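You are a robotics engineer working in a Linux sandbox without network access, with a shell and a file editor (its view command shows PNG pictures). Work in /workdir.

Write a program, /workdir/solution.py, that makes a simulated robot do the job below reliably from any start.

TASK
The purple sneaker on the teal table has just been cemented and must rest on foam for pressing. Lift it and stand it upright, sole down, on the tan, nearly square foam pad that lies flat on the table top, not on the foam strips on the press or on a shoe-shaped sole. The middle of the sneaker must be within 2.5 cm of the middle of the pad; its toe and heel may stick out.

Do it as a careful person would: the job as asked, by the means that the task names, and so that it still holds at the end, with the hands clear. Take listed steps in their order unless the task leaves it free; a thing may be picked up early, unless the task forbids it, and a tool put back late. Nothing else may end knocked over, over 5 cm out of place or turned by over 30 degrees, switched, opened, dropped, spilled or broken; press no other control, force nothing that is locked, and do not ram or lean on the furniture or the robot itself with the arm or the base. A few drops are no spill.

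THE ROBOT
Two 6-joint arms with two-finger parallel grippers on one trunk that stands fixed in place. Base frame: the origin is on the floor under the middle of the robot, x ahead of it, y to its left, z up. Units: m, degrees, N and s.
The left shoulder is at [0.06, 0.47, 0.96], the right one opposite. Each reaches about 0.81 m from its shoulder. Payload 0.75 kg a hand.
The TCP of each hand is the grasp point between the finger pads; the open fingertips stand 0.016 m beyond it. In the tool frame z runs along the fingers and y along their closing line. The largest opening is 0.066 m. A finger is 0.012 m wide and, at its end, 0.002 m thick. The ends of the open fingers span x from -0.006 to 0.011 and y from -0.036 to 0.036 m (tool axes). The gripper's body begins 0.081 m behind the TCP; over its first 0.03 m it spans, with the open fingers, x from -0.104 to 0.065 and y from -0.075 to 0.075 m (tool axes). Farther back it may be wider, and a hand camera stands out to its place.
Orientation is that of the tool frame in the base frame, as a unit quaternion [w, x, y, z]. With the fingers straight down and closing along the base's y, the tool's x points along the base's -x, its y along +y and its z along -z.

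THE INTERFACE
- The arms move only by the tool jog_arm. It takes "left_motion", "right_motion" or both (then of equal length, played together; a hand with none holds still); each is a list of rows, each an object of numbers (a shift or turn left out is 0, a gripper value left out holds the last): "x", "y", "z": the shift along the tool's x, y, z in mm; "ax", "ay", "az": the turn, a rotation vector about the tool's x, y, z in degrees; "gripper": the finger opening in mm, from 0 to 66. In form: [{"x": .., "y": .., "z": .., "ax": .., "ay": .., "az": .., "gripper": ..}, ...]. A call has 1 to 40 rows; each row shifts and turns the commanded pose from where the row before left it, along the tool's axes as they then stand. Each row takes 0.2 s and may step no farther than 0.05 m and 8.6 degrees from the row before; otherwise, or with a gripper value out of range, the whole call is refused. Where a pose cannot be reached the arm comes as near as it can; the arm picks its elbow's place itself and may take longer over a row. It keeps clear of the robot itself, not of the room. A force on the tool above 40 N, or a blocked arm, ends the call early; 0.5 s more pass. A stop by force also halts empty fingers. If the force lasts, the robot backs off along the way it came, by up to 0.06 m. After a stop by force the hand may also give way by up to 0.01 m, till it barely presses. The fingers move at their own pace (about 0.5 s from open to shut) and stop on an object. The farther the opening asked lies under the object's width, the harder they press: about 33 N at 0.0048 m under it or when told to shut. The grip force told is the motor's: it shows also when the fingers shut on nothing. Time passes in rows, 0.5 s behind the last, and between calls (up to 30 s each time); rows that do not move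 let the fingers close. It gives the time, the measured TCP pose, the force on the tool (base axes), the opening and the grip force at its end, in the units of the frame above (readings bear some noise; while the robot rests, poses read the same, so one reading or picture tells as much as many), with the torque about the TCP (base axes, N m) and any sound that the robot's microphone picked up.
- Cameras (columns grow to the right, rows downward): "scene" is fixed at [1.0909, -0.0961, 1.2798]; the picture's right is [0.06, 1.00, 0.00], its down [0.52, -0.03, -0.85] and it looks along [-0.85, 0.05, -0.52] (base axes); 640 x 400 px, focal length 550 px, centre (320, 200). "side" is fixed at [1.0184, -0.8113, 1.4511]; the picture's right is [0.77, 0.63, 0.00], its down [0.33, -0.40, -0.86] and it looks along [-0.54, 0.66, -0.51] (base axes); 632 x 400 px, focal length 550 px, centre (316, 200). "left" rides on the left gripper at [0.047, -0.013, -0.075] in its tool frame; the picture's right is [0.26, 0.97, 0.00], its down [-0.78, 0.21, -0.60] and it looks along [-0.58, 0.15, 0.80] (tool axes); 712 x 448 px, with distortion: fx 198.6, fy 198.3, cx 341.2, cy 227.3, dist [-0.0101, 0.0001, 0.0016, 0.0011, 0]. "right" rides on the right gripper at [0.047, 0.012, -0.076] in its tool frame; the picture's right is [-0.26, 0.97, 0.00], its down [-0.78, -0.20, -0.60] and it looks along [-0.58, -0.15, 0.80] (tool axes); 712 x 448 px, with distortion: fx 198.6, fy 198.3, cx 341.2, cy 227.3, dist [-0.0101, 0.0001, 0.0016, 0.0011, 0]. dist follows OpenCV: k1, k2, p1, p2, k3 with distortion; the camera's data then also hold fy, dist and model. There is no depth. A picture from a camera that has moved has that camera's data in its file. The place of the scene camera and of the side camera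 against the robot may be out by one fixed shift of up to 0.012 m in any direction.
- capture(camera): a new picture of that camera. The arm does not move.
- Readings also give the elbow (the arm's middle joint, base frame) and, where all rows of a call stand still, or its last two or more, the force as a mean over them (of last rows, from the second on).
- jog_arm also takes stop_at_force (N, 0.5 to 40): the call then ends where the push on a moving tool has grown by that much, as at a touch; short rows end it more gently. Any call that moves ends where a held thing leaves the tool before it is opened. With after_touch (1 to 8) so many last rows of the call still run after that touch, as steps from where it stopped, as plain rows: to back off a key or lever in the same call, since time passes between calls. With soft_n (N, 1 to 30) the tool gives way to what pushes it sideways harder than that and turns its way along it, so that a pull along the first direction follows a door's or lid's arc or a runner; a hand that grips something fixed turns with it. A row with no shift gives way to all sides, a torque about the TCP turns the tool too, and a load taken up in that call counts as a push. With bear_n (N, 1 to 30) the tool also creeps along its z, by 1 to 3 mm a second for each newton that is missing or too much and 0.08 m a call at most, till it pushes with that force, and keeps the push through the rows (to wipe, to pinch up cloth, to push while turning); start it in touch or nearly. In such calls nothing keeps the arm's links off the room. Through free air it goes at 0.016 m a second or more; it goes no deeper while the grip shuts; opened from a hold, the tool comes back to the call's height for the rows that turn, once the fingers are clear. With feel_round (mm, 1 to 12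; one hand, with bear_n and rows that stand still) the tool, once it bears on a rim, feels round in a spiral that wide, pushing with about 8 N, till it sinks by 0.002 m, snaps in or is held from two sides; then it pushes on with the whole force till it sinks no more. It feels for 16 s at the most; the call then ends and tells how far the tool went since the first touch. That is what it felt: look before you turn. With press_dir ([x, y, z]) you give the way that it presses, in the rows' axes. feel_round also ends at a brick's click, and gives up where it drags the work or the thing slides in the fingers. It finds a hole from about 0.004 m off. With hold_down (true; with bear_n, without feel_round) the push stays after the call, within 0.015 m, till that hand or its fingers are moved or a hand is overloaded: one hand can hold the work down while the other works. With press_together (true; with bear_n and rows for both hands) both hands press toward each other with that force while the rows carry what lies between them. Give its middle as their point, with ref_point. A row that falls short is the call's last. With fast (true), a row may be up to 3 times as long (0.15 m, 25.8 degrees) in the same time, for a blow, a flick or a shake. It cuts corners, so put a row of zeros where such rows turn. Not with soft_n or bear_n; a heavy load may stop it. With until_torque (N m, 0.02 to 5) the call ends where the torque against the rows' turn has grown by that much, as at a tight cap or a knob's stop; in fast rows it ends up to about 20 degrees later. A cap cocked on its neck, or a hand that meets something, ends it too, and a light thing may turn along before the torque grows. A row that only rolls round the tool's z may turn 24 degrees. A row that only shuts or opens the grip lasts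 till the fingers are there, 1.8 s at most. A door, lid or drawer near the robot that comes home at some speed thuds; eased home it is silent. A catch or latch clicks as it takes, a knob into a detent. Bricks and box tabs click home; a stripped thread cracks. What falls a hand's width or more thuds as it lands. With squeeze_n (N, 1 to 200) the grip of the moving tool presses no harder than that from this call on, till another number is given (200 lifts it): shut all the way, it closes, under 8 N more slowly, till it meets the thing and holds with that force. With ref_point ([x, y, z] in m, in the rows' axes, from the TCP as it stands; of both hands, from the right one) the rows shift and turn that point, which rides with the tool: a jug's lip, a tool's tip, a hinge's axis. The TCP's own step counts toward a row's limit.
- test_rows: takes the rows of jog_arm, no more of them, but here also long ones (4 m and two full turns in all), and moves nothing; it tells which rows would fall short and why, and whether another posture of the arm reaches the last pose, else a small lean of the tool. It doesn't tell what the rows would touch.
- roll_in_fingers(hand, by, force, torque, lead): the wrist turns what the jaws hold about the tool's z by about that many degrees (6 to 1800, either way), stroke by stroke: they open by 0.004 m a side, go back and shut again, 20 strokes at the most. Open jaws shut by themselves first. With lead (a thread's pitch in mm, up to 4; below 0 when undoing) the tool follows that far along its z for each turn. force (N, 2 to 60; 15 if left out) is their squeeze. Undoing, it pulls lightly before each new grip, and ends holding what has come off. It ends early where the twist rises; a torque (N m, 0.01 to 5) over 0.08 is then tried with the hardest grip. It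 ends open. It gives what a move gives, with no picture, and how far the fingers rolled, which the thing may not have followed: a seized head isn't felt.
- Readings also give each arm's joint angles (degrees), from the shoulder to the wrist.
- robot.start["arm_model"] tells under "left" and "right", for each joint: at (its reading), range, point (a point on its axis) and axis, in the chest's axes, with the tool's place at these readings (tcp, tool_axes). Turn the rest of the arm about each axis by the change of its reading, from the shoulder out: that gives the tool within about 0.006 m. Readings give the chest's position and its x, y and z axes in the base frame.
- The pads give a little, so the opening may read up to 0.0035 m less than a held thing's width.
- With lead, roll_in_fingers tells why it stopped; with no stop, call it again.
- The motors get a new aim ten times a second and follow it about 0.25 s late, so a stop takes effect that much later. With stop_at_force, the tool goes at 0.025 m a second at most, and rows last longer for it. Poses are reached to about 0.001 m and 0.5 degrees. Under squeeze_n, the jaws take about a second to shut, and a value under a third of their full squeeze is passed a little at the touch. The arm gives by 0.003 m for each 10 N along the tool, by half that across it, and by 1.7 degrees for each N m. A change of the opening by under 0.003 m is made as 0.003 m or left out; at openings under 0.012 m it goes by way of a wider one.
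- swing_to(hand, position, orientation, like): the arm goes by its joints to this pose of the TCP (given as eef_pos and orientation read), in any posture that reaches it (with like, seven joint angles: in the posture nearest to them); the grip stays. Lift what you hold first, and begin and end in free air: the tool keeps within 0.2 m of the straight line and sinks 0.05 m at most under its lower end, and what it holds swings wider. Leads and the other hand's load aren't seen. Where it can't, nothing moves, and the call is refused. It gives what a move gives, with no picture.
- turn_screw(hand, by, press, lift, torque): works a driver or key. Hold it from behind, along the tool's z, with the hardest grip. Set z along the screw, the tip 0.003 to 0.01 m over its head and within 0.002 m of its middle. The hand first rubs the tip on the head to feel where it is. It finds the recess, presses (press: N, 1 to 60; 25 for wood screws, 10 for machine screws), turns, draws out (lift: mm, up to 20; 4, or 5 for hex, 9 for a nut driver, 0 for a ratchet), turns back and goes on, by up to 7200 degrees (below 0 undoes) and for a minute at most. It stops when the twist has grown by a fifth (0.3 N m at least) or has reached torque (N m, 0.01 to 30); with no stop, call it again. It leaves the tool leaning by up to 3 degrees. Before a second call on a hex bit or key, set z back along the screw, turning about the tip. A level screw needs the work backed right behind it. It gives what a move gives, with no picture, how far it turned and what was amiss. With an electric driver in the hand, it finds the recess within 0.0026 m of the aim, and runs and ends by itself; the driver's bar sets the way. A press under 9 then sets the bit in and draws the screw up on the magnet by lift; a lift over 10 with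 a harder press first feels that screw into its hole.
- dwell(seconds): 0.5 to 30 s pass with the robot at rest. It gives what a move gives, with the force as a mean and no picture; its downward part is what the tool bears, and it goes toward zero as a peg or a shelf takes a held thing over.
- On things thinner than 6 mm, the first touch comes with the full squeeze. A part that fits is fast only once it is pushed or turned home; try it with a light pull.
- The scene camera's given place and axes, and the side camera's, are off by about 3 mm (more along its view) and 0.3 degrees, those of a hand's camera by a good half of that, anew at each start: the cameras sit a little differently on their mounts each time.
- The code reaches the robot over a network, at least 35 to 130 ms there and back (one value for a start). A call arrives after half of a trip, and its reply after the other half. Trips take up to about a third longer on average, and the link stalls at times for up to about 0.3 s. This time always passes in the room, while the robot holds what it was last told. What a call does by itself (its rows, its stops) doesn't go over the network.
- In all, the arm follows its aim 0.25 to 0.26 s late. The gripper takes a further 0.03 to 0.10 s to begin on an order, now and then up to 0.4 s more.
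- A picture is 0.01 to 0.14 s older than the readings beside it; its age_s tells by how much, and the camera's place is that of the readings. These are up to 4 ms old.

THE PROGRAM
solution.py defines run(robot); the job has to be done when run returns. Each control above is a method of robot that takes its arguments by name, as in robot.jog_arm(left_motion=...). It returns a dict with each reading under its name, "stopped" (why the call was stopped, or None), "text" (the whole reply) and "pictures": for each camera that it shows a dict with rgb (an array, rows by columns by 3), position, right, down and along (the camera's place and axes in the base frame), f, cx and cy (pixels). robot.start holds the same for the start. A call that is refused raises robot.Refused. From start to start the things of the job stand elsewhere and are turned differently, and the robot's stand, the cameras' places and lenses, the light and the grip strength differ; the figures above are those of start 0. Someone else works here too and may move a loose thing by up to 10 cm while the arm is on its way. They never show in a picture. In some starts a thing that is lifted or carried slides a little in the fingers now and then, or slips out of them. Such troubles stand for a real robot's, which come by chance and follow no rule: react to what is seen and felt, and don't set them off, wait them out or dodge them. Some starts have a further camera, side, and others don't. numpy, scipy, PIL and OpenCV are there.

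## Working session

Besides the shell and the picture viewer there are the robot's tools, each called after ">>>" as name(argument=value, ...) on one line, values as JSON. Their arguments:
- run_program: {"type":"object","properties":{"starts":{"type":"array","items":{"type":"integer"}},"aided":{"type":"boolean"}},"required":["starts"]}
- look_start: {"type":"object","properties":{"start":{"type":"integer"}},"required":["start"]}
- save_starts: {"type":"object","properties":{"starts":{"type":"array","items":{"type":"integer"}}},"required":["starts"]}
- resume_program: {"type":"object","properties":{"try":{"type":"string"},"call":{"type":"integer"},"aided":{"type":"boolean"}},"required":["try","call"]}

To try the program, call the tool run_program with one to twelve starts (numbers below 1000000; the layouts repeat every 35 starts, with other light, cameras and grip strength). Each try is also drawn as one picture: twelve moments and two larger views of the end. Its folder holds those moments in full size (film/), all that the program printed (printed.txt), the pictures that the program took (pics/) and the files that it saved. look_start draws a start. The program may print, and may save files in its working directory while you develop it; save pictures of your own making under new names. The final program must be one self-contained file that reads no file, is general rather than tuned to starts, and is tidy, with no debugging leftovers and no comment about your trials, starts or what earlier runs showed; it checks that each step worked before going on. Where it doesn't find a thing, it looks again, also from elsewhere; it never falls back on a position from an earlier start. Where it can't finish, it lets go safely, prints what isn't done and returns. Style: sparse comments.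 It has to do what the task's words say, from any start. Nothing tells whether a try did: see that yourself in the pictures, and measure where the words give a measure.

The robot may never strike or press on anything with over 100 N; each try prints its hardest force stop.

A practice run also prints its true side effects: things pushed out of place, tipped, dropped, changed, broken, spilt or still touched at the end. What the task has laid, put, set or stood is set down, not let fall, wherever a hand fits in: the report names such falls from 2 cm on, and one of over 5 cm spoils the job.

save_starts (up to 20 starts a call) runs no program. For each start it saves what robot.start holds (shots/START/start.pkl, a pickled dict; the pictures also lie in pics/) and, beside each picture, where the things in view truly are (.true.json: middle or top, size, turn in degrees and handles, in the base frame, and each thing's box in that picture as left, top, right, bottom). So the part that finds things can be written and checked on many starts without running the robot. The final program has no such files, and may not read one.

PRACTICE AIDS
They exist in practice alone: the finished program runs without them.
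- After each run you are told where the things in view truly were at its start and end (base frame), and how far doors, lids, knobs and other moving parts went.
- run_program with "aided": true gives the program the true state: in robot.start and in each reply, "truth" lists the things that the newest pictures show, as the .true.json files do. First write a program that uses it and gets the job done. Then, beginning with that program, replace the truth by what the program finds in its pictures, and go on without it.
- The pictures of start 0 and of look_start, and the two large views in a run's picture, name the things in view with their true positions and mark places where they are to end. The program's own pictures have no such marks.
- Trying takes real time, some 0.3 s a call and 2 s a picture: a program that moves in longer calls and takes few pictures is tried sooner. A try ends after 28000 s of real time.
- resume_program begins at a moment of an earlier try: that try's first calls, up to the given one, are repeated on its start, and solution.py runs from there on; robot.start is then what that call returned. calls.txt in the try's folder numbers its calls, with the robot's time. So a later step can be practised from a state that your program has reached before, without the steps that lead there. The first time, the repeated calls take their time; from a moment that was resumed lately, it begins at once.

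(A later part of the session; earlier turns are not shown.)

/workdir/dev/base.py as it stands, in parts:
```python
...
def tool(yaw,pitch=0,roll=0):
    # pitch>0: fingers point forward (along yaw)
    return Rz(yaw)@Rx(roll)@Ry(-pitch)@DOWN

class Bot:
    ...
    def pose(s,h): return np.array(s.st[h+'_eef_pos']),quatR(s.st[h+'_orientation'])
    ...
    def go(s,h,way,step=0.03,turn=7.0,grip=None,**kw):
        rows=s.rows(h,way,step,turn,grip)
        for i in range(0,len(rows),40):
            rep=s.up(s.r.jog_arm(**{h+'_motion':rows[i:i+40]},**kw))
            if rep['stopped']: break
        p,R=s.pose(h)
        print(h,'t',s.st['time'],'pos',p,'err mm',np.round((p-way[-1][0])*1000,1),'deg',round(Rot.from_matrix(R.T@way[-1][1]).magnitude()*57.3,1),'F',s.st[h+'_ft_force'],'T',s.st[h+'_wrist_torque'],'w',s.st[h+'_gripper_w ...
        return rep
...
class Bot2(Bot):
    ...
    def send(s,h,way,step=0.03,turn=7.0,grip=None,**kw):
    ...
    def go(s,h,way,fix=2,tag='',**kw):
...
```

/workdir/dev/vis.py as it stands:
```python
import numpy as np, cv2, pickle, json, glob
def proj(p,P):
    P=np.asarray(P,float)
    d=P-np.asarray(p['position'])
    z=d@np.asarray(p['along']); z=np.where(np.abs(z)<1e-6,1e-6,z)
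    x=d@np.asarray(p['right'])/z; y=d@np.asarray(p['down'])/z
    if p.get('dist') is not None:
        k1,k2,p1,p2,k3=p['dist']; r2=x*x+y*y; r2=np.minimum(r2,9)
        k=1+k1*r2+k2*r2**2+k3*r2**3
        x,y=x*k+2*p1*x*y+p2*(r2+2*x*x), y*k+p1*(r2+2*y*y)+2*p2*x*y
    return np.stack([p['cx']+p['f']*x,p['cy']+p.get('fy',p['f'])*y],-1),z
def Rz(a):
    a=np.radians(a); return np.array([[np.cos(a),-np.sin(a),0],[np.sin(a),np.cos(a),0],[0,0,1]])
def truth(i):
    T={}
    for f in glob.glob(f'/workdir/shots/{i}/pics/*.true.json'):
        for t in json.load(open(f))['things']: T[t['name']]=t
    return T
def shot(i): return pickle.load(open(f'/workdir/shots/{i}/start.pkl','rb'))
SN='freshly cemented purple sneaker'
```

```bash
cd /workdir; head -75 runs/005_start8/printed.txt; ls runs/005_start8/pics/*side.png
```

```text
 left 2.5 [([2.7, -0.9, -0.5], 0.6)] F [11.6, -3.6, 3.6] T [0.09, -0.22, 0.03] w 0.0659 0.1
== side
   SN [0.381, -0.152, 0.759] 90.0 0 [0.71, 0.808]
pre right 7.6 [([-0.8, 2.1, -3.3], 0.6), ([-0.5, -1.3, -3.4], 0.6), ([-0.3, -0.6, 0.8], 0.3)] F [12.2, 10.7, -3.1] T [-0.18, 0.29, 0.01] w 0.036 0.0
pre2 right 9.9 [([2.6, 3.8, 7.7], 1.2), ([-0.5, 1.2, -0.4], 0.2)] F [3.3, 2.9, 6.4] T [-0.29, 0.2, 0.01] w 0.036 0.0
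down right 13.2 [([2.3, 4.4, 7.4], 0.6), ([1.2, 1.8, 1.5], 0.6), ([-0.8, -1.1, -1.5], 0.5)] F [-2.2, -1.5, 4.3] T [0.18, -0.3, 0.07] w 0.036 0.0
   SN [0.381, -0.152, 0.759] 90.0 0 [0.71, 0.808]
right grip 0.0051 20.7 F [1.8, 1.9, 3.9] T [-0.14, 0.27, 0.05] pos [0.3512, -0.1988, 0.7625] None
   SN [0.38, -0.152, 0.76] 90.0 1 [0.71, 0.809]
lift right 17.7 [([-6.4, -5.3, -12.4], 2.1), ([-0.5, 0.3, -1.6], 0.2)] F [-0.1, -0.1, -10.1] T [-0.4, 0.25, 0.01] w 0.005 21.0
   SN [0.38, -0.149, 0.807] 91.0 2 [0.755, 0.859]
shake right 19.9 [([-4.2, 0.8, -10.2], 1.2)] F [11.7, 11.8, -9.3] T [-0.4, 0.26, 0.04] w 0.005 21.3
   SN [0.376, -0.15, 0.797] 90.0 1 [0.745, 0.848]
set right 26.8 [([1.5, 2.9, 7.1], 1.0), ([-0.4, -0.1, -1.2], 0.2)] F [-4.2, -4.8, 2.2] T [0.13, -0.01, -0.04] w 0.005 20.9
   SN [0.38, -0.15, 0.761] 90.0 2 [0.71, 0.813]
right grip 0.036 0.1 F [-6.8, -7.1, 2.5] T [0.19, -0.29, 0.05] pos [0.3508, -0.197, 0.7632] None
up right 30.4 [([-3.8, -2.4, -9.4], 1.4)] F [-1.3, -0.4, -9.2] T [0.19, -0.33, 0.0] w 0.036 0.0
== side2
   SN [0.381, -0.15, 0.759] 90.0 0 [0.71, 0.808]
pre right 32.6 [([-2.0, 0.2, 3.0], 0.5), ([0.2, -0.9, 0.7], 0.3)] F [-12.9, -8.7, 1.4] T [-0.07, -0.03, 0.04] w 0.036 0.0
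pre2 right 34.9 [([3.6, 4.0, 7.1], 0.9), ([-0.0, 0.9, 0.3], 0.5)] F [3.7, 1.7, 5.1] T [-0.17, 0.34, -0.04] w 0.036 0.0
down right 37.4 [([2.6, 4.5, 8.1], 0.8), ([-0.7, 1.6, 0.4], 0.5)] F [1.9, 2.6, 5.9] T [-0.19, 0.3, -0.07] w 0.036 0.1
   SN [0.381, -0.15, 0.759] 90.0 0 [0.71, 0.808]
right grip 0.0048 20.8 F [-3.2, -3.6, 5.1] T [0.17, -0.39, -0.03] pos [0.4108, -0.195, 0.7643] None
   SN [0.377, -0.148, 0.762] 87.0 3 [0.709, 0.814]
lift right 41.8 [([-8.3, -4.9, -16.7], 2.2), ([1.7, 1.1, -2.9], 0.2)] F [-0.8, 0.3, -12.7] T [-0.01, -0.33, -0.05] w 0.0048 20.7
   SN [0.378, -0.148, 0.802] 88.0 7 [0.737, 0.867]
shake right 44.1 [([-3.9, 0.9, -13.0], 1.7)] F [14.5, 12.7, -8.5] T [-0.37, 0.16, 0.02] w 0.0045 21.4
   SN [0.371, -0.149, 0.788] 89.0 12 [0.712, 0.864]
set right 50.9 [([2.9, 2.8, 7.7], 0.7), ([1.8, 1.3, 1.5], 0.7)] F [1.8, 2.7, 6.5] T [-0.02, 0.18, -0.04] w 0.0046 20.4
   SN [0.378, -0.147, 0.763] 88.0 4 [0.709, 0.818]
right grip 0.0355 0.1 F [-0.4, 0.5, 3.9] T [0.21, -0.23, 0.0] pos [0.4122, -0.1947, 0.7647] None
up right 54.3 [([-4.3, -2.9, -12.2], 2.0)] F [-0.9, -0.8, -9.6] T [0.27, -0.21, 0.02] w 0.0355 0.0
== side35
   SN [0.377, -0.148, 0.759] 88.0 0 [0.71, 0.808]
pre right 57.1 [([-1.9, 2.7, -7.1], 1.3), ([0.7, 0.2, -0.4], 0.7)] F [13.8, 6.9, -5.6] T [-0.03, 0.13, 0.19] w 0.0355 0.0
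pre2 right 59.6 [([0.8, 3.0, 8.9], 1.3), ([-1.2, -0.3, -3.0], 0.2)] F [-4.5, -2.0, 5.1] T [0.17, 0.27, 0.15] w 0.0355 0.1
down right 62.8 [([-0.3, 3.6, 9.8], 1.0), ([1.0, 1.8, 2.8], 0.8), ([-1.8, -1.6, -6.3], 0.7)] F [-10.1, -4.2, 6.2] T [-0.13, -0.16, -0.17] w 0.0355 0.2
   SN [0.375, -0.145, 0.759] 87.0 0 [0.71, 0.808]
right grip 0.0051 21.2 F [-9.6, -4.8, 6.1] T [-0.25, -0.43, -0.26] pos [0.4042, -0.191, 0.7616] None
   SN [0.376, -0.145, 0.763] 86.0 5 [0.709, 0.818]
lift right 67.4 [([-2.3, -0.4, -12.3], 1.2), ([0.2, 0.4, 1.2], 0.3)] F [12.3, 6.1, -12.0] T [-0.17, -0.19, -0.11] w 0.0046 20.8
   SN [0.379, -0.142, 0.814] 85.0 6 [0.755, 0.872]
shake right 69.7 [([-2.8, 1.1, -10.7], 1.1)] F [12.2, 6.9, -12.0] T [-0.22, -0.29, -0.3] w 0.0046 21.2
   SN [0.375, -0.142, 0.802] 86.0 7 [0.742, 0.862]
set right 76.5 [([0.1, 2.5, 6.4], 0.9), ([0.0, 1.3, 0.7], 0.1)] F [-0.1, -0.8, 3.9] T [-0.03, 0.14, 0.22] w 0.0046 21.0
   SN [0.379, -0.141, 0.767] 85.0 6 [0.709, 0.825]
right grip 0.0355 0.0 F [1.3, -0.3, 4.2] T [0.11, 0.2, 0.29] pos [0.4066, -0.1876, 0.7683] None
up right 80.0 [([-6.0, 0.5, -10.9], 1.7)] F [-2.2, 0.7, -10.2] T [0.03, -0.28, -0.23] w 0.0355 0.1
== side55
   SN [0.377, -0.143, 0.759] 86.0 0 [0.71, 0.808]
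pre right 82.2 [([1.5, 3.5, 8.8], 1.1), ([0.7, 0.6, 0.4], 0.3)] F [2.7, 2.5, 3.9] T [-0.33, -0.17, -0.17] w 0.0355 0.1
pre2 right 84.2 [([-0.3, 2.5, 7.4], 0.6), ([-1.7, 1.9, 0.4], 0.3)] F [-7.1, -1.9, 5.5] T [0.32, 0.13, 0.11] w 0.0355 0.0
down right 87.5 [([-0.3, 1.6, 4.9], 0.5), ([0.5, 2.7, 3.6], 0.6), ([0.1, 2.0, 1.5], 0.7)] F [-10.2, -2.0, 11.0] T [-1.23, 0.09, -0.28] w 0.0355 0.0
   SN [0.377, -0.141, 0.758] 86.0 1 [0.707, 0.808]
right grip 0.0083 21.0 F [-9.3, -4.8, 17.2] T [-1.3, 0.35, -0.15] pos [0.4087, -0.1839, 0.7761] None
   SN [0.383, -0.142, 0.768] 85.0 7 [0.706, 0.83]
  !! stopped in row 1 (right hand): the held thing left the tool; the commanded pose is now the measured one []
lift right 92.4 [([0.1, 1.0, -7.1], 1.1), ([-1.3, 1.7, 0.8], 0.6)] F [-4.4, -0.3, 2.3] T [-0.29, -0.13, -0.23] w 0.0 16.5
   SN [0.377, -0.141, 0.759] 95.0 0 [0.71, 0.808]
shake right 94.6 [([-1.2, 3.0, -4.1], 0.5)] F [11.2, 5.6, -8.9] T [-0.33, -0.06, -0.24] w 0.0 15.9
   SN [0.377, -0.158, 0.758] 93.0 0 [0.709, 0.808]
  !! stopped in row 8 (right hand): the force on the tool passed its limit at 40 N (the readings are from after the stop); the commanded pose is now the measured one []
set right 100.6 [([6.5, 2.2, 35.4], 2.7)] F [-4.0, -3.2, 8.2] T [-1.66, 0.32, -0.45] w 0.0 16.8
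   SN [0.378, -0.157, 0.755] 93.0 0 [0.706, 0.804]
right grip 0.0358 0.0 F [-0.2, -1.8, 6.3] T [-0.69, 0.35, -0.04] pos [0.412, -0.1827, 0.8074] None
up right 103.4 [([-1.2, -0.3, -10.3], 0.7)] F [12.4, 4.2, -8.1] T [0.13, 0.02, 0.01] w 0.036 0.0
== heel
   SN [0.369, -0.159, 0.759] 96.0 0 [0.71, 0.808]
pre right 106.9 [([-1.7, 0.2, -0.4], 1.2)] F [-11.5, -7.3, -1.2] T [0.2, -0.21, -0.05] w 0.036 0.0
pre2 right 109.2 [([1.4, 1.4, 3.6], 1.5), ([-0.6, 0.2, -0.8], 0.6)] F [-5.4, -1.8, 3.4] T [0.1, -0.35, 0.01] w 0.036 0.0
down right 111.7 [([4.5, 2.3, 5.1], 1.6), ([1.3, 0.4, 0.0], 0.6)] F [3.1, 3.9, 7.2] T [-0.18, 0.25, -0.03] w 0.0362 0.4
   SN [0.37, -0.162, 0.759] 97.0 0 [0.71, 0.808]
right grip 0.0192 20.6 F [3.8, 3.6, 13.1] T [-0.52, -0.19, -0.15] pos [0.3839, -0.2888, 0.7743] None
   SN [0.371, -0.169, 0.763] 97.0 2 [0.71, 0.815]
runs/005_start8/pics/000_side.png
runs/005_start8/pics/019_side.png
runs/005_start8/pics/045_side.png
runs/005_start8/pics/072_side.png
runs/005_start8/pics/099_side.png
runs/005_start8/pics/123_side.png
```

View /workdir/runs/005_start8/film.png

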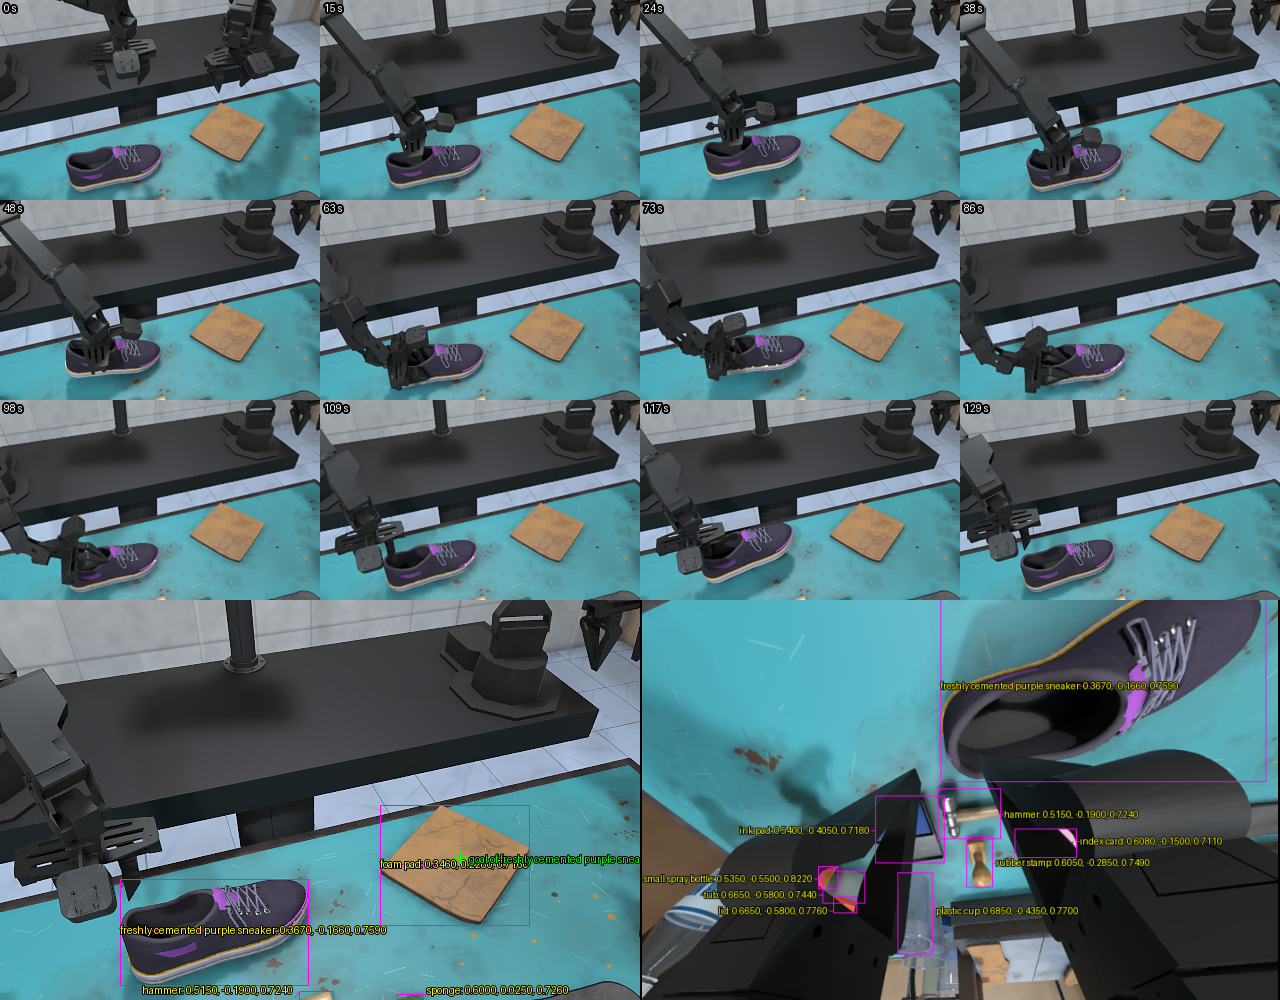

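```bash
cd /workdir; ls runs/005_start8/pics/*right.png | head -5; python3 -c "
import cv2,glob,numpy as np
f=sorted(glob.glob('runs/005_start8/pics/*right.png'))[1:]; s=sorted(glob.glob('runs/005_start8/pics/*side.png'))[1:]
R=lambda p: cv2.resize(cv2.imread(p),(712,448))
cv2.imwrite('dev/t.png',np.vstack([np.hstack([R(f[1]),R(s[0])]),np.hstack([R(f[3]),R(s[1])])]))
"
```

```text
runs/005_start8/pics/000_right.png
runs/005_start8/pics/015_right.png
runs/005_start8/pics/020_right.png
runs/005_start8/pics/041_right.png
runs/005_start8/pics/046_right.png
```

View /workdir/dev/t.png

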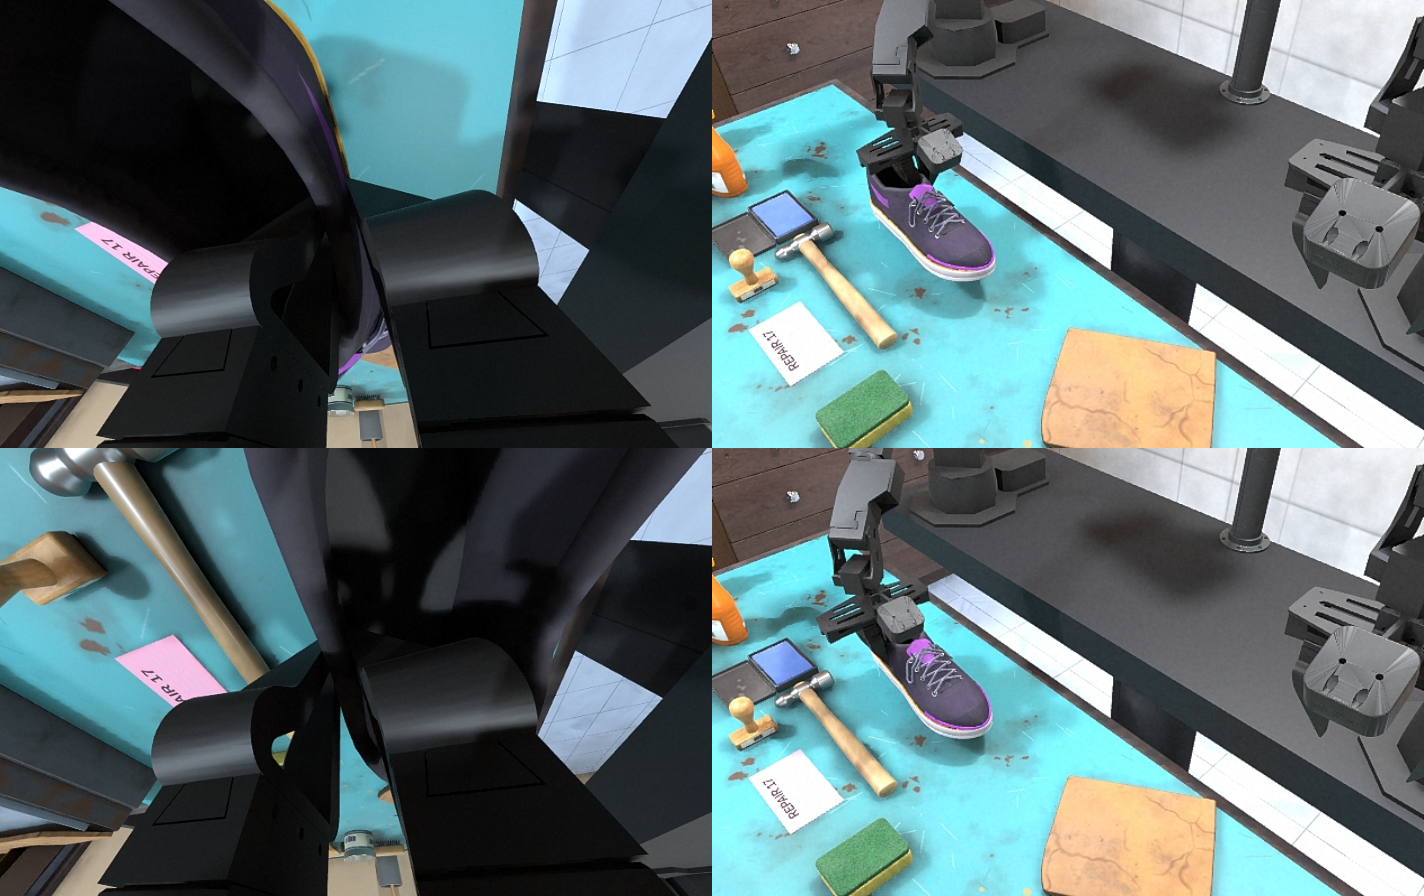

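```bash
cd /workdir; cat > dev/col.py <<'E'
import sys; sys.path.insert(0,'dev')
from vis import *
def samp(p,P):
    uv,z=proj(p,P); uv=np.floor(uv).astype(int); H,W=p['rgb'].shape[:2]
    ok=(z>0)&(uv[:,0]>=0)&(uv[:,1]>=0)&(uv[:,0]<W)&(uv[:,1]<H)
    if ok.mean()<0.8: return None
    return np.median(p['rgb'][uv[ok,1],uv[ok,0]].astype(float),0)
def lc(c): c=c+4; return np.array([np.log(c[0]/c[1]),np.log(c[2]/c[1]),np.log(c.mean())])
rng=np.random.default_rng(0)
D={k:[] for k in('table','upper','tongue','pad')}
for i in range(35):
    s=shot(i); T=truth(i); t=T[SN]; c=np.array(t['centre'][:2]+[0.71]); R=Rz(t['yaw']); pc=np.array(T['foam pad']['centre'])
    for cam,p in s['pictures'].items():
        a=p['rgb'].reshape(-1,3).astype(float); m=(a[:,1]>a[:,0]*1.35+8)&(a[:,2]>a[:,0]*1.2+5)&(a[:,1]>60)
        tb=np.median(a[m],0)
        up=samp(p,(rng.uniform(-1,1,(60,3))*[.012,.015,0]+[.09,0,.048])@R.T+c)
        tg=samp(p,(rng.uniform(-1,1,(60,3))*[.004,.012,0]+[0.0,0,.093])@R.T+c) if cam in('left','right') else None
        pd=samp(p,rng.uniform(-1,1,(60,3))*[.04,.04,0]+pc)
        D['table'].append(np.r_[tb,lc(tb),lc(tb)])
        for k,v in(('upper',up),('tongue',tg),('pad',pd)):
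            if v is not None and v.max()>35: D[k].append(np.r_[v,lc(v),lc(v)-lc(tb)])
np.set_printoptions(precision=2,suppress=True,linewidth=150)
for k,v in D.items():
    v=np.array(v); print(k,len(v)); print(np.percentile(v,[2,10,50,90,98],axis=0))
E
python3 dev/col.py
cat > dev/tri.py <<'E'
import sys; sys.path.insert(0,'dev')
from vis import *
def ray(p,u,v):
    d=p['along']+(u-p['cx'])/p['f']*p['right']+(v-p['cy'])/p['f']*p['down']; return d/np.linalg.norm(d)
out=[]
for i,c in((1,'scene'),(3,'side'),(5,'side'),(0,'scene')):
    p=shot(i)['pictures'][c]; im=(255*(p['rgb'][:,:,::-1]/255.)**0.6).astype(np.uint8); im=cv2.resize(im,None,fx=1.4,fy=1.4)
    x0,x1,y1,z0,z1=-0.16,0.16,0.57,0.84,0.89
    for a,b in(([x1,-y1,z1],[x1,y1,z1]),([x1,-y1,z0],[x1,y1,z0]),([x0,-y1,z1],[x0,y1,z1]),([x0,y1,z1],[x1,y1,z1]),([x0,-y1,z1],[x1,-y1,z1])):
        uv,_=proj(p,np.array([a,b])); uv=(uv*1.4).astype(int); cv2.line(im,tuple(uv[0]),tuple(uv[1]),(0,255,255),1)
    out.append(cv2.resize(im,(896,560)))
cv2.imwrite('dev/t.png',np.vstack([np.hstack(out[:2]),np.hstack(out[2:])]))
E
python3 dev/tri.py
```

```text
table 140
[[ 69.   135.78 138.12  -0.73  -0.02   4.79  -0.73  -0.02   4.79]
 [ 75.   145.   153.9   -0.67   0.     4.86  -0.67   0.     4.86]
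 [ 89.   165.   175.5   -0.61   0.05   4.99  -0.61   0.05   4.99]
 [104.1  192.1  203.    -0.55   0.1    5.13  -0.55   0.1    5.13]
 [115.   209.32 224.66  -0.51   0.14   5.21  -0.51   0.14   5.21]]
upper 107
[[ 40.12  40.12  50.18  -0.04   0.04   3.83   0.57   0.02  -0.99]
 [ 61.    56.8   71.2    0.01   0.17   4.21   0.63   0.17  -0.69]
 [ 78.    73.    92.     0.07   0.24   4.45   0.68   0.19  -0.54]
 [ 90.8   85.   108.     0.12   0.28   4.59   0.72   0.2   -0.49]
 [ 99.94  94.4  119.4    0.16   0.34   4.69   0.74   0.21  -0.45]]
tongue 28
[[ 35.16  31.54  38.62  -0.07   0.1    3.67   0.65   0.02  -1.3 ]
 [ 46.35  44.75  52.3    0.03   0.17   3.95   0.69   0.08  -1.01]
 [170.5   98.75 200.5    0.5    0.65   5.1    1.14   0.6    0.03]
 [204.   120.45 234.85   0.59   0.77   5.24   1.21   0.7    0.15]
 [210.68 122.   246.07   0.63   0.79   5.26   1.24   0.72   0.16]]
pad 112
[[143.98 115.    83.72   0.14  -0.4    4.78   0.77  -0.4   -0.13]
 [159.1  128.5   90.3    0.18  -0.38   4.89   0.79  -0.4   -0.01]
 [186.75 147.25 105.75   0.23  -0.32   5.02   0.84  -0.37   0.04]
 [221.25 172.45 122.     0.27  -0.27   5.16   0.87  -0.35   0.1 ]
 [238.63 187.56 132.78   0.31  -0.23   5.25   0.91  -0.34   0.12]]
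```

View /workdir/dev/t.png

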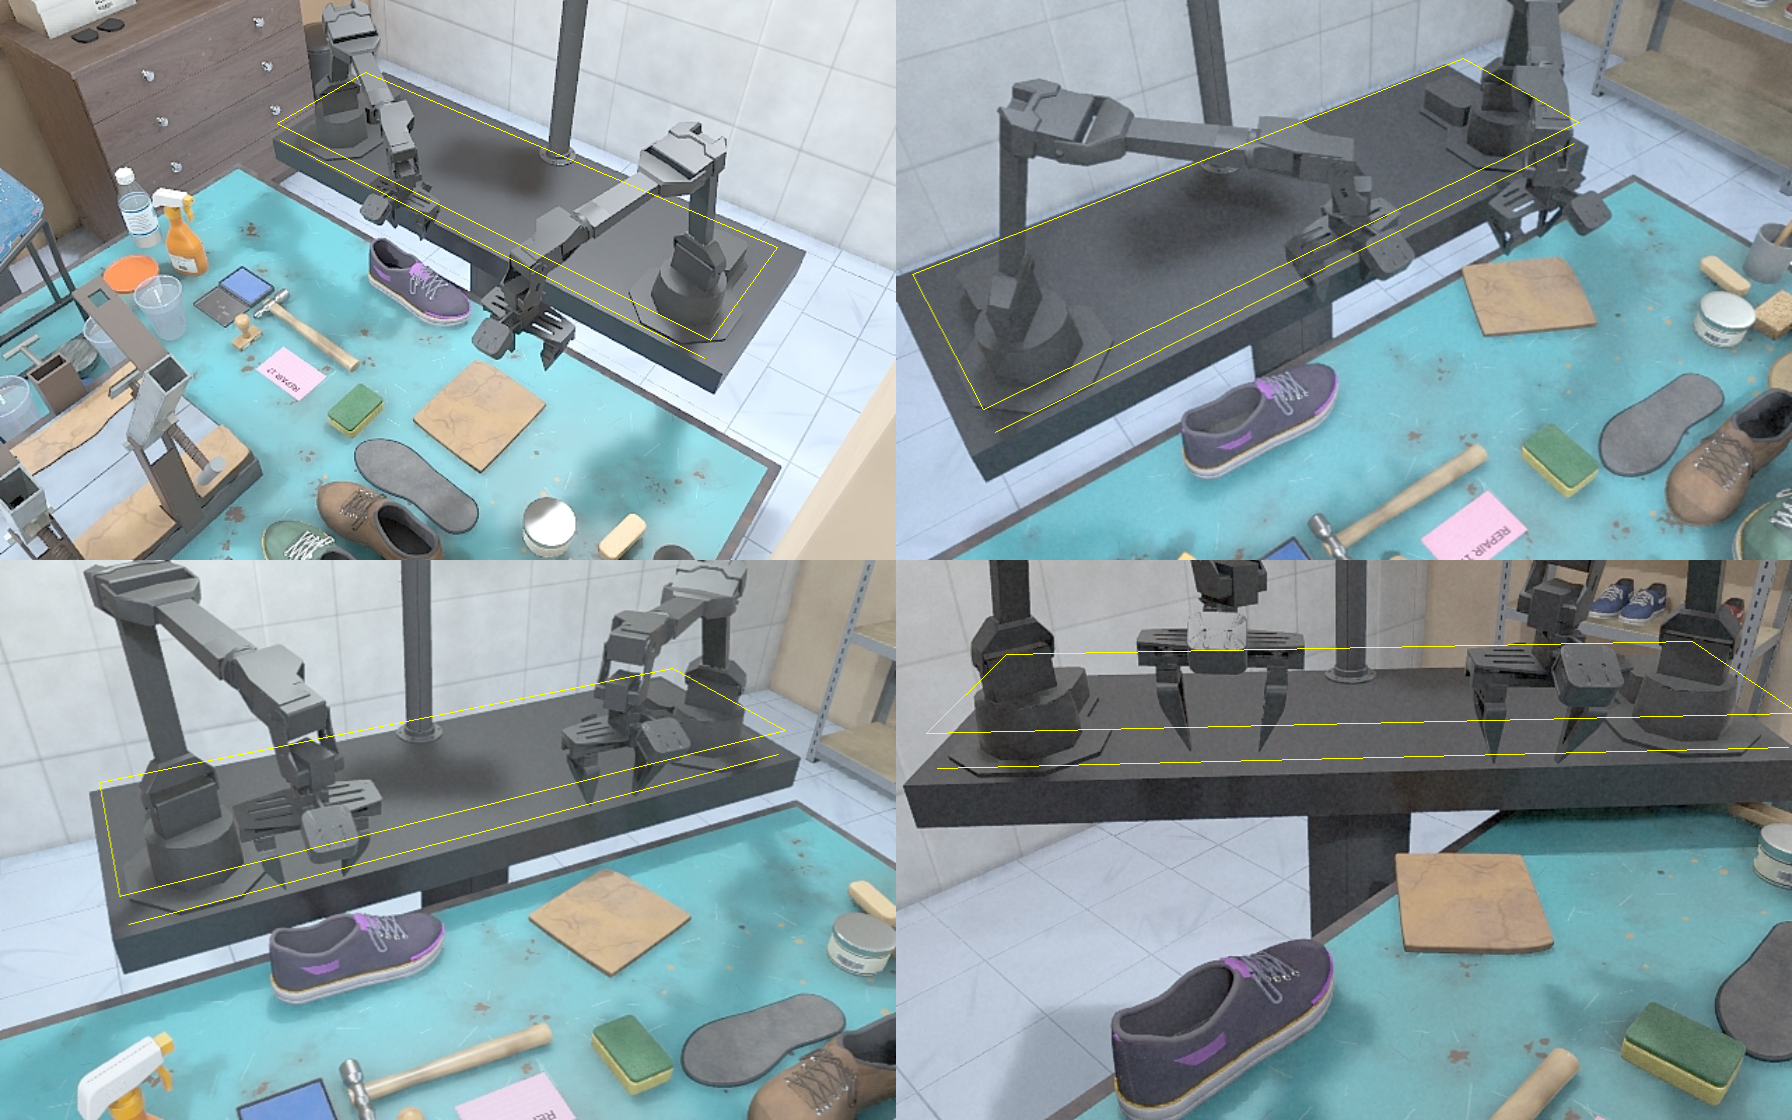

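```bash
cd /workdir; cat > dev/tri2.py <<'E'
import sys; sys.path.insert(0,'dev')
from vis import *
def ray(p,u,v):
    d=p['along']+(u-p['cx'])/p['f']*p['right']+(v-p['cy'])/p['f']*p['down']; return d/np.linalg.norm(d)
def tri(obs):
    A=np.zeros((3,3)); b=np.zeros(3)
    for i,c,u,v in obs:
        p=shot(i)['pictures'][c]; d=ray(p,u,v); M=np.eye(3)-np.outer(d,d); A+=M; b+=M@p['position']
    return np.linalg.solve(A,b).round(3)
print(tri([(0,'scene',5,161.4),(5,'side',79.7,267),(3,'side',55.7,321),(1,'scene',195,102)]))
print(tri([(0,'scene',15,190.7),(5,'side',87.5,294),(3,'side',62.8,345)]))
print(tri([(1,'scene',515,269),(5,'side',799/1.418,(755-560)/1.4)]))
E
python3 dev/tri2.py
cat dev/base.py > solution.py; cat >> solution.py <<'E'

def run(robot):
    b=Bot2(robot); h='right'
    b.go('left',[([0.33,0.42,1.05],tool(0))],fix=0)
    print(robot.start['arm_model'])
    b.go(h,[([0.3,-0.25,0.9],tool(90))],grip=36)
    def test(p,R):
        p0,R0=b.cmd[h]; t=R0.T@(np.array(p)-p0)*1000; rv=Rot.from_matrix(R0.T@R).as_rotvec(degrees=True)
        r=robot.test_rows(right_motion=[dict(x=t[0],y=t[1],z=t[2],ax=rv[0],ay=rv[1],az=rv[2])]); print(np.round(p,3),r['text'])
    for x in (0.26,0.25,0.24,0.23,0.22,0.21,0.20,0.19): test([x,-0.25,0.765],tool(90))
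    for x in (0.26,0.24,0.22,0.20): test([x,-0.25,0.765],tool(90,20))
    for x in (0.30,0.28,0.26,0.24,0.22): test([x,-0.25,0.765],tool(0))
    for x in (0.30,0.28,0.26,0.24,0.22): test([x,-0.25,0.765],tool(180))
    for r in (0.57,0.58,0.59,0.60,0.61): test([0.06+r*0.45,-0.47+r*0.893,0.78],tool(70))
    for r in (0.64,0.65,0.66,0.67,0.68): test([0.06+r*0.45,-0.47+r*0.893,0.78],tool(63,20))
    rng=np.random.default_rng(0); log=[]
    for k in range(60):
        if k%6==0:
            r=rng.uniform(0.3,0.57); a=rng.uniform(20,65); p=np.array([0.06+r*np.cos(np.radians(a)),-0.47+r*np.sin(np.radians(a)),rng.uniform(0.88,0.93)]); p[0]=max(p[0],0.3); R=tool(rng.uniform(40,110),rng.choice([0,20]))
            q=p
        else:
            d=rng.normal(size=3)*[0.02,0.02,0.02]*(k%2) + (1-k%2)*np.array([0,0,rng.choice([-.03,.03])]); q=p+d; q[2]=max(q[2],0.86)
        j0=b.st['right_joint angles']
        b.send(h,[(q,R)])
        log.append((b.cmd[h],b.pose(h),j0,b.st['right_joint angles'],b.st['right_ft_force']))
    pickle.dump((robot.start['arm_model'],log),open('fr.pkl','wb'))
E
```

```text
[ 0.165 -0.601  0.828]
[ 0.175 -0.604  0.77 ]
[0.172 0.611 0.835]
```

>>> run_program(starts=[12])

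```text
start 12: the program ran to its end; ended at 77 s after 95 calls; force stops 0; side effects: none; picture: runs/006_start12/film.png
truly, at the start (base frame, m): freshly cemented purple sneaker middle [0.338, -0.144, 0.759], turned 90.0 degrees; foam pad middle [0.33, 0.108, 0.716], turned -90.0 degrees; tin lid middle [0.63, 0.35, 0.76], turned -100.0 degrees; cement tin middle [0.63, 0.35, 0.736], turned -100.0 degrees; black rubber sole middle [0.694, 0.11, 0.714], turned -90.0 degrees; nail brush middle [0.565, 0.455, 0.727], turned 170.0 degrees; sponge middle [0.65, -0.075, 0.726]; hammer middle [0.565, -0.29, 0.724], turned -92.0 degrees
truly, at the end (base frame, m): freshly cemented purple sneaker middle [0.338, -0.144, 0.759], turned 90.0 degrees; foam pad middle [0.33, 0.108, 0.716], turned -90.0 degrees; hammer middle [0.565, -0.29, 0.724], turned -92.0 degrees; glue brush middle [0.59, 0.577, 0.802], turned 91.0 degrees; nail brush middle [0.565, 0.455, 0.727], turned 170.0 degrees; brush pot middle [0.59, 0.55, 0.755], turned 90.0 degrees; tin lid middle [0.63, 0.35, 0.76], turned -100.0 degrees; index card middle [0.658, -0.25, 0.711], turned -90.0 degrees; cement tin middle [0.63, 0.35, 0.736], turned -100.0 degrees; sponge middle [0.65, -0.075, 0.726]
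truly, parts that move: small spray bottle trigger turns from 0 (shut) to 20 (open) degrees: -0 at the start, -0 to -0 on the way, -0 at the end
 and 0.0 degrees; no clear posture reaches the last pose from here; it does with the tool turned by [0.0, 30.0, 0.0] degrees about the base axes)
[ 0.19  -0.25   0.765] right hand would fall short: row 1 (row 1: the arm would meet the robot's body; short by 0.044 m and 0.0 degrees; no clear posture reaches the last pose from here)
[ 0.26  -0.25   0.765] every row is in reach
[ 0.24  -0.25   0.765] right hand would fall short: row 1 (row 1: the arm would meet the robot's body; short by 0.006 m and 1.0 degrees; no clear posture reaches the last pose from here; it does with the tool turned by [-15.0, 0.0, 0.0] degrees about the base axes)
[ 0.22  -0.25   0.765] right hand would fall short: row 1 (row 1: the arm would meet the robot's body; short by 0.006 m and 1.0 degrees; no clear posture reaches the last pose from here; it does with the tool turned by [-11.0, 10.0, 4.0] degrees about the base axes)
[ 0.2   -0.25   0.765] right hand would fall short: row 1 (row 1: the arm would meet the robot's body; short by 0.034 m and 4.0 degrees; no clear posture reaches the last pose from here; it does with the tool turned by [0.0, 28.0, 11.0] degrees about the base axes)
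[ 0.3   -0.25   0.765] every row is in reach
[ 0.28  -0.25   0.765] every row is in reach
[ 0.26  -0.25   0.765] every row is in reach
[ 0.24  -0.25   0.765] every row is in reach
[ 0.22  -0.25   0.765] every row is in reach
[ 0.3   -0.25   0.765] every row is in reach
[ 0.28  -0.25   0.765] every row is in reach
[ 0.26  -0.25   0.765] every row is in reach
[ 0.24  -0.25   0.765] every row is in reach
[ 0.22  -0.25   0.765] every row is in reach
[0.316 0.039 0.78 ] every row is in reach
[0.321 0.048 0.78 ] every row is in reach
[0.326 0.057 0.78 ] every row is in reach
[0.33  0.066 0.78 ] every row is in reach
[0.334 0.075 0.78 ] right hand would fall short: row 1 (row 1: joint 2 at its end (1 is at the shoulder); short by 0.009 m and 0.0 degrees; no clear posture reaches the last pose from here; it does with the tool turned by [14.0, -5.0, 0.0] degrees about the base axes)
[0.348 0.102 0.78 ] every row is in reach
[0.353 0.11  0.78 ] every row is in reach
[0.357 0.119 0.78 ] every row is in reach
[0.362 0.128 0.78 ] every row is in reach
[0.366 0.137 0.78 ] right hand would fall short: row 1 (row 1: joint 2 at its end (1 is at the shoulder); short by 0.016 m and 1.0 degrees; no clear posture reaches the last pose from here; it does with the tool turned by [28.0, 8.0, 8.0] degrees about the base axes)
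```

```bash
cd /workdir; sed -n 4,11p runs/006_start12/printed.txt | cut -c1-220; cat > dev/fr.py <<'E'
import pickle, numpy as np
from scipy.spatial.transform import Rotation as Rot
am,log=pickle.load(open('runs/006_start12/fr.pkl','rb')); m=am['right']
J=[0,1,3,4,5,6]
def fk(q):
    p=np.array(m['tcp']); R=np.array(m['tool_axes']).T; Js=[]
    for j in J[::-1]:
        Q=Rot.from_rotvec(np.array(m['axis'][j])*np.radians(q[j]-m['at'][j])).as_matrix()
        p=Q@(p-m['point'][j])+m['point'][j]; R=Q@R
    return p+[0,0,0.96],R
def jac(q):
    p,R=fk(q); out=[]
    for j in J:
        q2=np.array(q,float); q2[j]+=0.01; p2,R2=fk(q2); out.append(np.r_[p2-p,Rot.from_matrix(R2@R.T).as_rotvec()]/0.01)
    return np.array(out).T
np.set_printoptions(precision=2,suppress=True,linewidth=170)
X=[]
for (pc,Rc),(p,R),j0,j1,F in log:
    pf,Rf=fk(j1)
    e=np.r_[pc-p,Rot.from_matrix(Rc@R.T).as_rotvec()]
    dq=np.linalg.solve(jac(j1),e); mv=(np.array(j1)-j0)[J]
    X.append((mv,dq))
    if len(X)<25: print('fk',(pf-p)*1000,'err',e[:3]*1000,'move',mv,'short',dq)
mv=np.array([x[0] for x in X]); dq=np.array([x[1] for x in X])
for k in range(6):
    print(k,'pos',dq[mv[:,k]>0.8,k].mean().round(2),dq[mv[:,k]>0.8,k].std().round(2),'neg',dq[mv[:,k]<-0.8,k].mean().round(2),dq[mv[:,k]<-0.8,k].std().round(2))
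E
python3 dev/fr.py
```

```text
[ 0.26  -0.25   0.765] every row is in reach
[ 0.25  -0.25   0.765] every row is in reach
[ 0.24  -0.25   0.765] every row is in reach
[ 0.23  -0.25   0.765] every row is in reach
[ 0.22  -0.25   0.765] every row is in reach
[ 0.21  -0.25   0.765] right hand would fall short: row 1 (row 1: the arm would meet the robot's body; short by 0.019 m and 0.0 degrees; no clear posture reaches the last pose from here; it does with the tool turned by [
[ 0.2   -0.25   0.765] right hand would fall short: row 1 (row 1: the arm would meet the robot's body; short by 0.033 m and 0.0 degrees; no clear posture reaches the last pose from here; it does with the tool turned by [
[ 0.19  -0.25   0.765] right hand would fall short: row 1 (row 1: the arm would meet the robot's body; short by 0.044 m and 0.0 degrees; no clear posture reaches the last pose from here)
fk [ 0.22 -0.04  0.41] err [ 1.95 -0.61 -2.25] move [-10.3  25.5 -35.1   0.3   9.4  38.1] short [-0.07  0.66 -0.65 -0.29  0.4   0.36]
fk [0.   0.05 0.25] err [ 0.98  1.27 -2.51] move [ 1.9  2.5 -8.1  0.   5.6  2.2] short [ 0.16  0.73 -0.75 -0.27  0.43  0.2 ]
fk [-0.13  0.19 -0.15] err [ 0.45 -2.11 12.65] move [-1.8 -2.   4.3  0.  -0.5 -1.7] short [-0.13 -1.86  0.55 -0.3  -0.04 -0.07]
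fk [ 0.45 -0.19  0.24] err [-0.05  0.62  8.7 ] move [  2.4  -3.5  16.    0.  -12.7   2.3] short [ 0.21 -1.5   0.57 -0.35 -0.3   0.35]
fk [ 0.37 -0.29  0.08] err [ 2.45 -0.61 -3.4 ] move [ -2.5   4.6 -10.5   0.    4.3  -2.4] short [-0.12  0.9  -0.85 -0.27  0.47 -0.04]
fk [-0.24 -0.04 -0.2 ] err [2.5  0.32 2.98] move [-1.6  0.2 -9.1  0.   9.5 -1.6] short [-0.01  0.15 -0.85 -0.28  0.51  0.03]
fk [-0.14 -0.06 -0.03] err [ 1.63  2.85 12.77] move [18.5 -0.2  2.  -0.4 -0.5 -6.7] short [ 0.05 -1.18 -0.6   0.06  0.33 -0.49]
fk [ 0.38 -0.04  0.43] err [-1.61  0.79 10.07] move [ 0.8 -3.3  4.   0.  -0.7  0.3] short [ 0.21 -1.75  0.83  0.02 -0.63  0.24]
fk [-0.12 -0.31 -0.59] err [ 2.33  0.85 -3.63] move [-0.6  0.  -7.6  0.   6.1 -0.6] short [-0.16  0.67 -0.38  0.03 -0.18 -0.12]
fk [0.21 0.23 0.42] err [-1.08 -0.85 -8.71] move [ 0.   3.9  0.8  0.  -5.3  0. ] short [ 0.03  0.56  0.77  0.01 -0.86  0.07]
fk [-0.05  0.   -0.1 ] err [ 2.13  0.85 15.27] move [ 0.  -1.7 -0.8  0.   4.9  0. ] short [-0.16 -1.63 -0.33  0.08  0.15 -0.13]
fk [-0.06  0.08 -0.54] err [ 3.2   0.86 -2.7 ] move [ -0.5   6.9 -12.4   0.    3.5  -0.5] short [-0.24  1.01 -1.25  0.09  0.56 -0.21]
fk [ 0.45 -0.03  0.26] err [-0.1   1.4   8.66] move [  6.8 -14.2  33.   -0.1 -17.3  -9.3] short [ 0.05 -1.35  0.28  0.15 -0.27 -0.53]
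fk [-0.28 -0.24  0.24] err [ 3.6   1.55 -4.01] move [-1.8  3.4 -3.1 -0.1 -1.4 -2.5] short [-0.35  0.82 -0.51  0.22 -0.48 -0.39]
fk [ 0.32  0.18 -0.19] err [-1.6  -1.1  10.66] move [ 1.9 -5.3  0.3  0.   5.7  1.9] short [-0.03 -1.63  0.32  0.28  0.42  0.08]
fk [ 0.49 -0.02  0.58] err [-1.5  -0.18 -4.72] move [ 0.   4.8  0.2  0.  -6.4  0. ] short [ 0.05  0.49  0.21  0.25 -0.27  0.15]
fk [ 0.39 -0.51 -0.19] err [-0.1   0.3  13.56] move [ 0.  -4.6  0.1  0.   6.6  0.1] short [-0.06 -1.94  0.17  0.21  0.18 -0.09]
fk [-0.33 -0.07 -0.07] err [-3.02 -1.32 -6.31] move [ 1.5  0.3  2.7  0.  -5.3  1.3] short [ 0.15  0.51  0.53  0.23 -0.26  0.26]
fk [ 0.31 -0.23  0.29] err [ 1.2  -1.11  5.76] move [ -3.3 -14.5  23.6  -3.5 -27.1  35.2] short [-0.3  -1.14  0.49  0.15 -0.49  0.19]
fk [ 0.15 -0.12 -0.12] err [ 1.97  3.47 -3.8 ] move [-0.2  3.2 -3.4  0.1 -0.8  0. ] short [ 0.06  1.04 -0.57 -0.03 -0.51  0.39]
fk [ 0.19 -0.16  0.15] err [-0.1  -0.71  3.06] move [-0.1  0.1  5.5 -0.2 -4.9  0.3] short [ 0.01 -0.76  0.56 -0.3  -0.56  0.6 ]
fk [-0.06  0.15  0.2 ] err [ 0.28  3.73 -0.97] move [ 3.4  0.  -8.7 -1.2  8.   4.1] short [ 0.33  0.71 -0.82 -0.25  0.32  0.54]
fk [ 0.08 -0.41 -0.52] err [-1.1  -2.51  4.66] move [-3.3 -6.3  3.8  1.9  3.  -4.8] short [-0.06 -1.12  0.53 -0.07  0.09  0.1 ]
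fk [ 0.38 -0.23  0.09] err [ 0.71  1.11 -3.25] move [-0.7  1.4 -2.5  0.4  0.1 -1. ] short [ 0.01  0.68 -0.27  0.01 -0.04  0.19]
0 pos 0.15 0.13 neg -0.21 0.16
1 pos 0.77 0.24 neg -1.23 0.54
2 pos 0.15 0.38 neg -0.78 0.35
3 pos -0.05 0.27 neg -0.19 0.27
4 pos 0.43 0.22 neg -0.16 0.26
5 pos 0.22 0.23 neg -0.21 0.31
```

```bash
cd /workdir; cat > dev/padshape.py <<'E'
import sys; sys.path.insert(0,'dev')
from vis import *
acc=[]
u,v=np.meshgrid(np.arange(-130,130)*.001+.0005,np.arange(130,-130,-1)*.001-.0005)
for i in range(35):
    p=shot(i)['pictures']['left']; t=truth(i)['foam pad']
    P=np.stack([u,v,0*u+0.006],-1)@Rz(t['yaw']).T+t['centre']
    uv,z=proj(p,P); uv=(uv-0.5).astype(np.float32)
    im=cv2.remap(p['rgb'][:,:,::-1],uv[...,0],uv[...,1],cv2.INTER_LINEAR).astype(float)
    im[im.max(2)<60]=np.nan; acc.append(im)
med=np.nanmedian(np.array(acc),0); med=np.nan_to_num(med).astype(np.uint8)
m=(med[...,2]>med[...,0].astype(int)+5).astype(np.uint8)
c=max(cv2.findContours(m,0,1)[0],key=cv2.contourArea); ap=cv2.approxPolyDP(c,1.6,True)[:,0]
print([(int(a-130+.5),int(130-b)) for a,b in ap]); M=cv2.moments(c); print('centroid',M['m10']/M['m00']-129.5,129.5-M['m01']/M['m00'])
cv2.imwrite('dev/t.png',cv2.resize(np.hstack([med]+[np.nan_to_num(acc[k]).astype(np.uint8) for k in(3,6,7)]),None,fx=1.6,fy=1.6))
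names={}
for i in range(35):
    for k,t in truth(i).items():
        top=t.get('foot_top_z',[0,t.get('top_z')])[1]; names.setdefault(k,[]).append(t['centre'][:2]+[top])
for k,v in names.items():
    v=np.array(v); print(f'{k:34s}',len(v),v.min(0),v.max(0))
E
python3 dev/padshape.py 2>/dev/null
```

```text
[(-81, 99), (-89, 91), (-87, 60), (-89, 35), (-87, 34), (-90, 19), (-88, 12), (-90, -6), (-86, -10), (-87, -21), (-83, -31), (-84, -77), (-82, -80), (-78, -80), (-76, -93), (-61, -97), (33, -98), (71, -92), (81, -79), (81, -68), (86, -59), (85, -48), (80, -37), (81, -12), (85, 2), (82, 4), (81, 16), (83, 33), (82, 79), (78, 85), (76, 102), (59, 105), (-37, 105), (-65, 103)]
centroid -2.1408186125815405 4.262648942286745
freshly cemented purple sneaker    35 [ 0.235 -0.338  0.808] [ 0.52  -0.02   0.808]
foam pad                           35 [0.261 0.086 0.722] [0.453 0.301 0.722]
sponge                             35 [ 0.55  -0.075  0.742] [0.65  0.265 0.742]
black rubber sole                  33 [0.483 0.11  0.718] [0.694 0.427 0.718]
index card                         34 [ 0.558 -0.2    0.712] [0.713 0.147 0.712]
hammer                             35 [ 0.465 -0.29   0.738] [0.675 0.053 0.738]
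tin lid                            25 [0.53  0.35  0.765] [0.63  0.5   0.765]
cement tin                         20 [0.53  0.35  0.762] [0.63  0.5   0.762]
nail brush                         12 [0.465 0.455 0.744] [0.565 0.605 0.744]
sanding block                      9 [0.575 0.555 0.737] [0.625 0.605 0.737]
brown soleless shoe                21 [0.701 0.17  0.789] [0.751 0.27  0.789]
rubber stamp                       32 [ 0.555 -0.335  0.788] [ 0.655 -0.235  0.788]
glue brush                         5 [0.49  0.677 0.891] [0.54  0.727 0.891]
brush pot                          7 [0.49 0.65 0.8 ] [0.54 0.7  0.8 ]
ink pad                            28 [ 0.49  -0.455  0.726] [ 0.59  -0.355  0.726]
brown rubber sole                  8 [0.681 0.52  0.718] [0.731 0.57  0.718]
```

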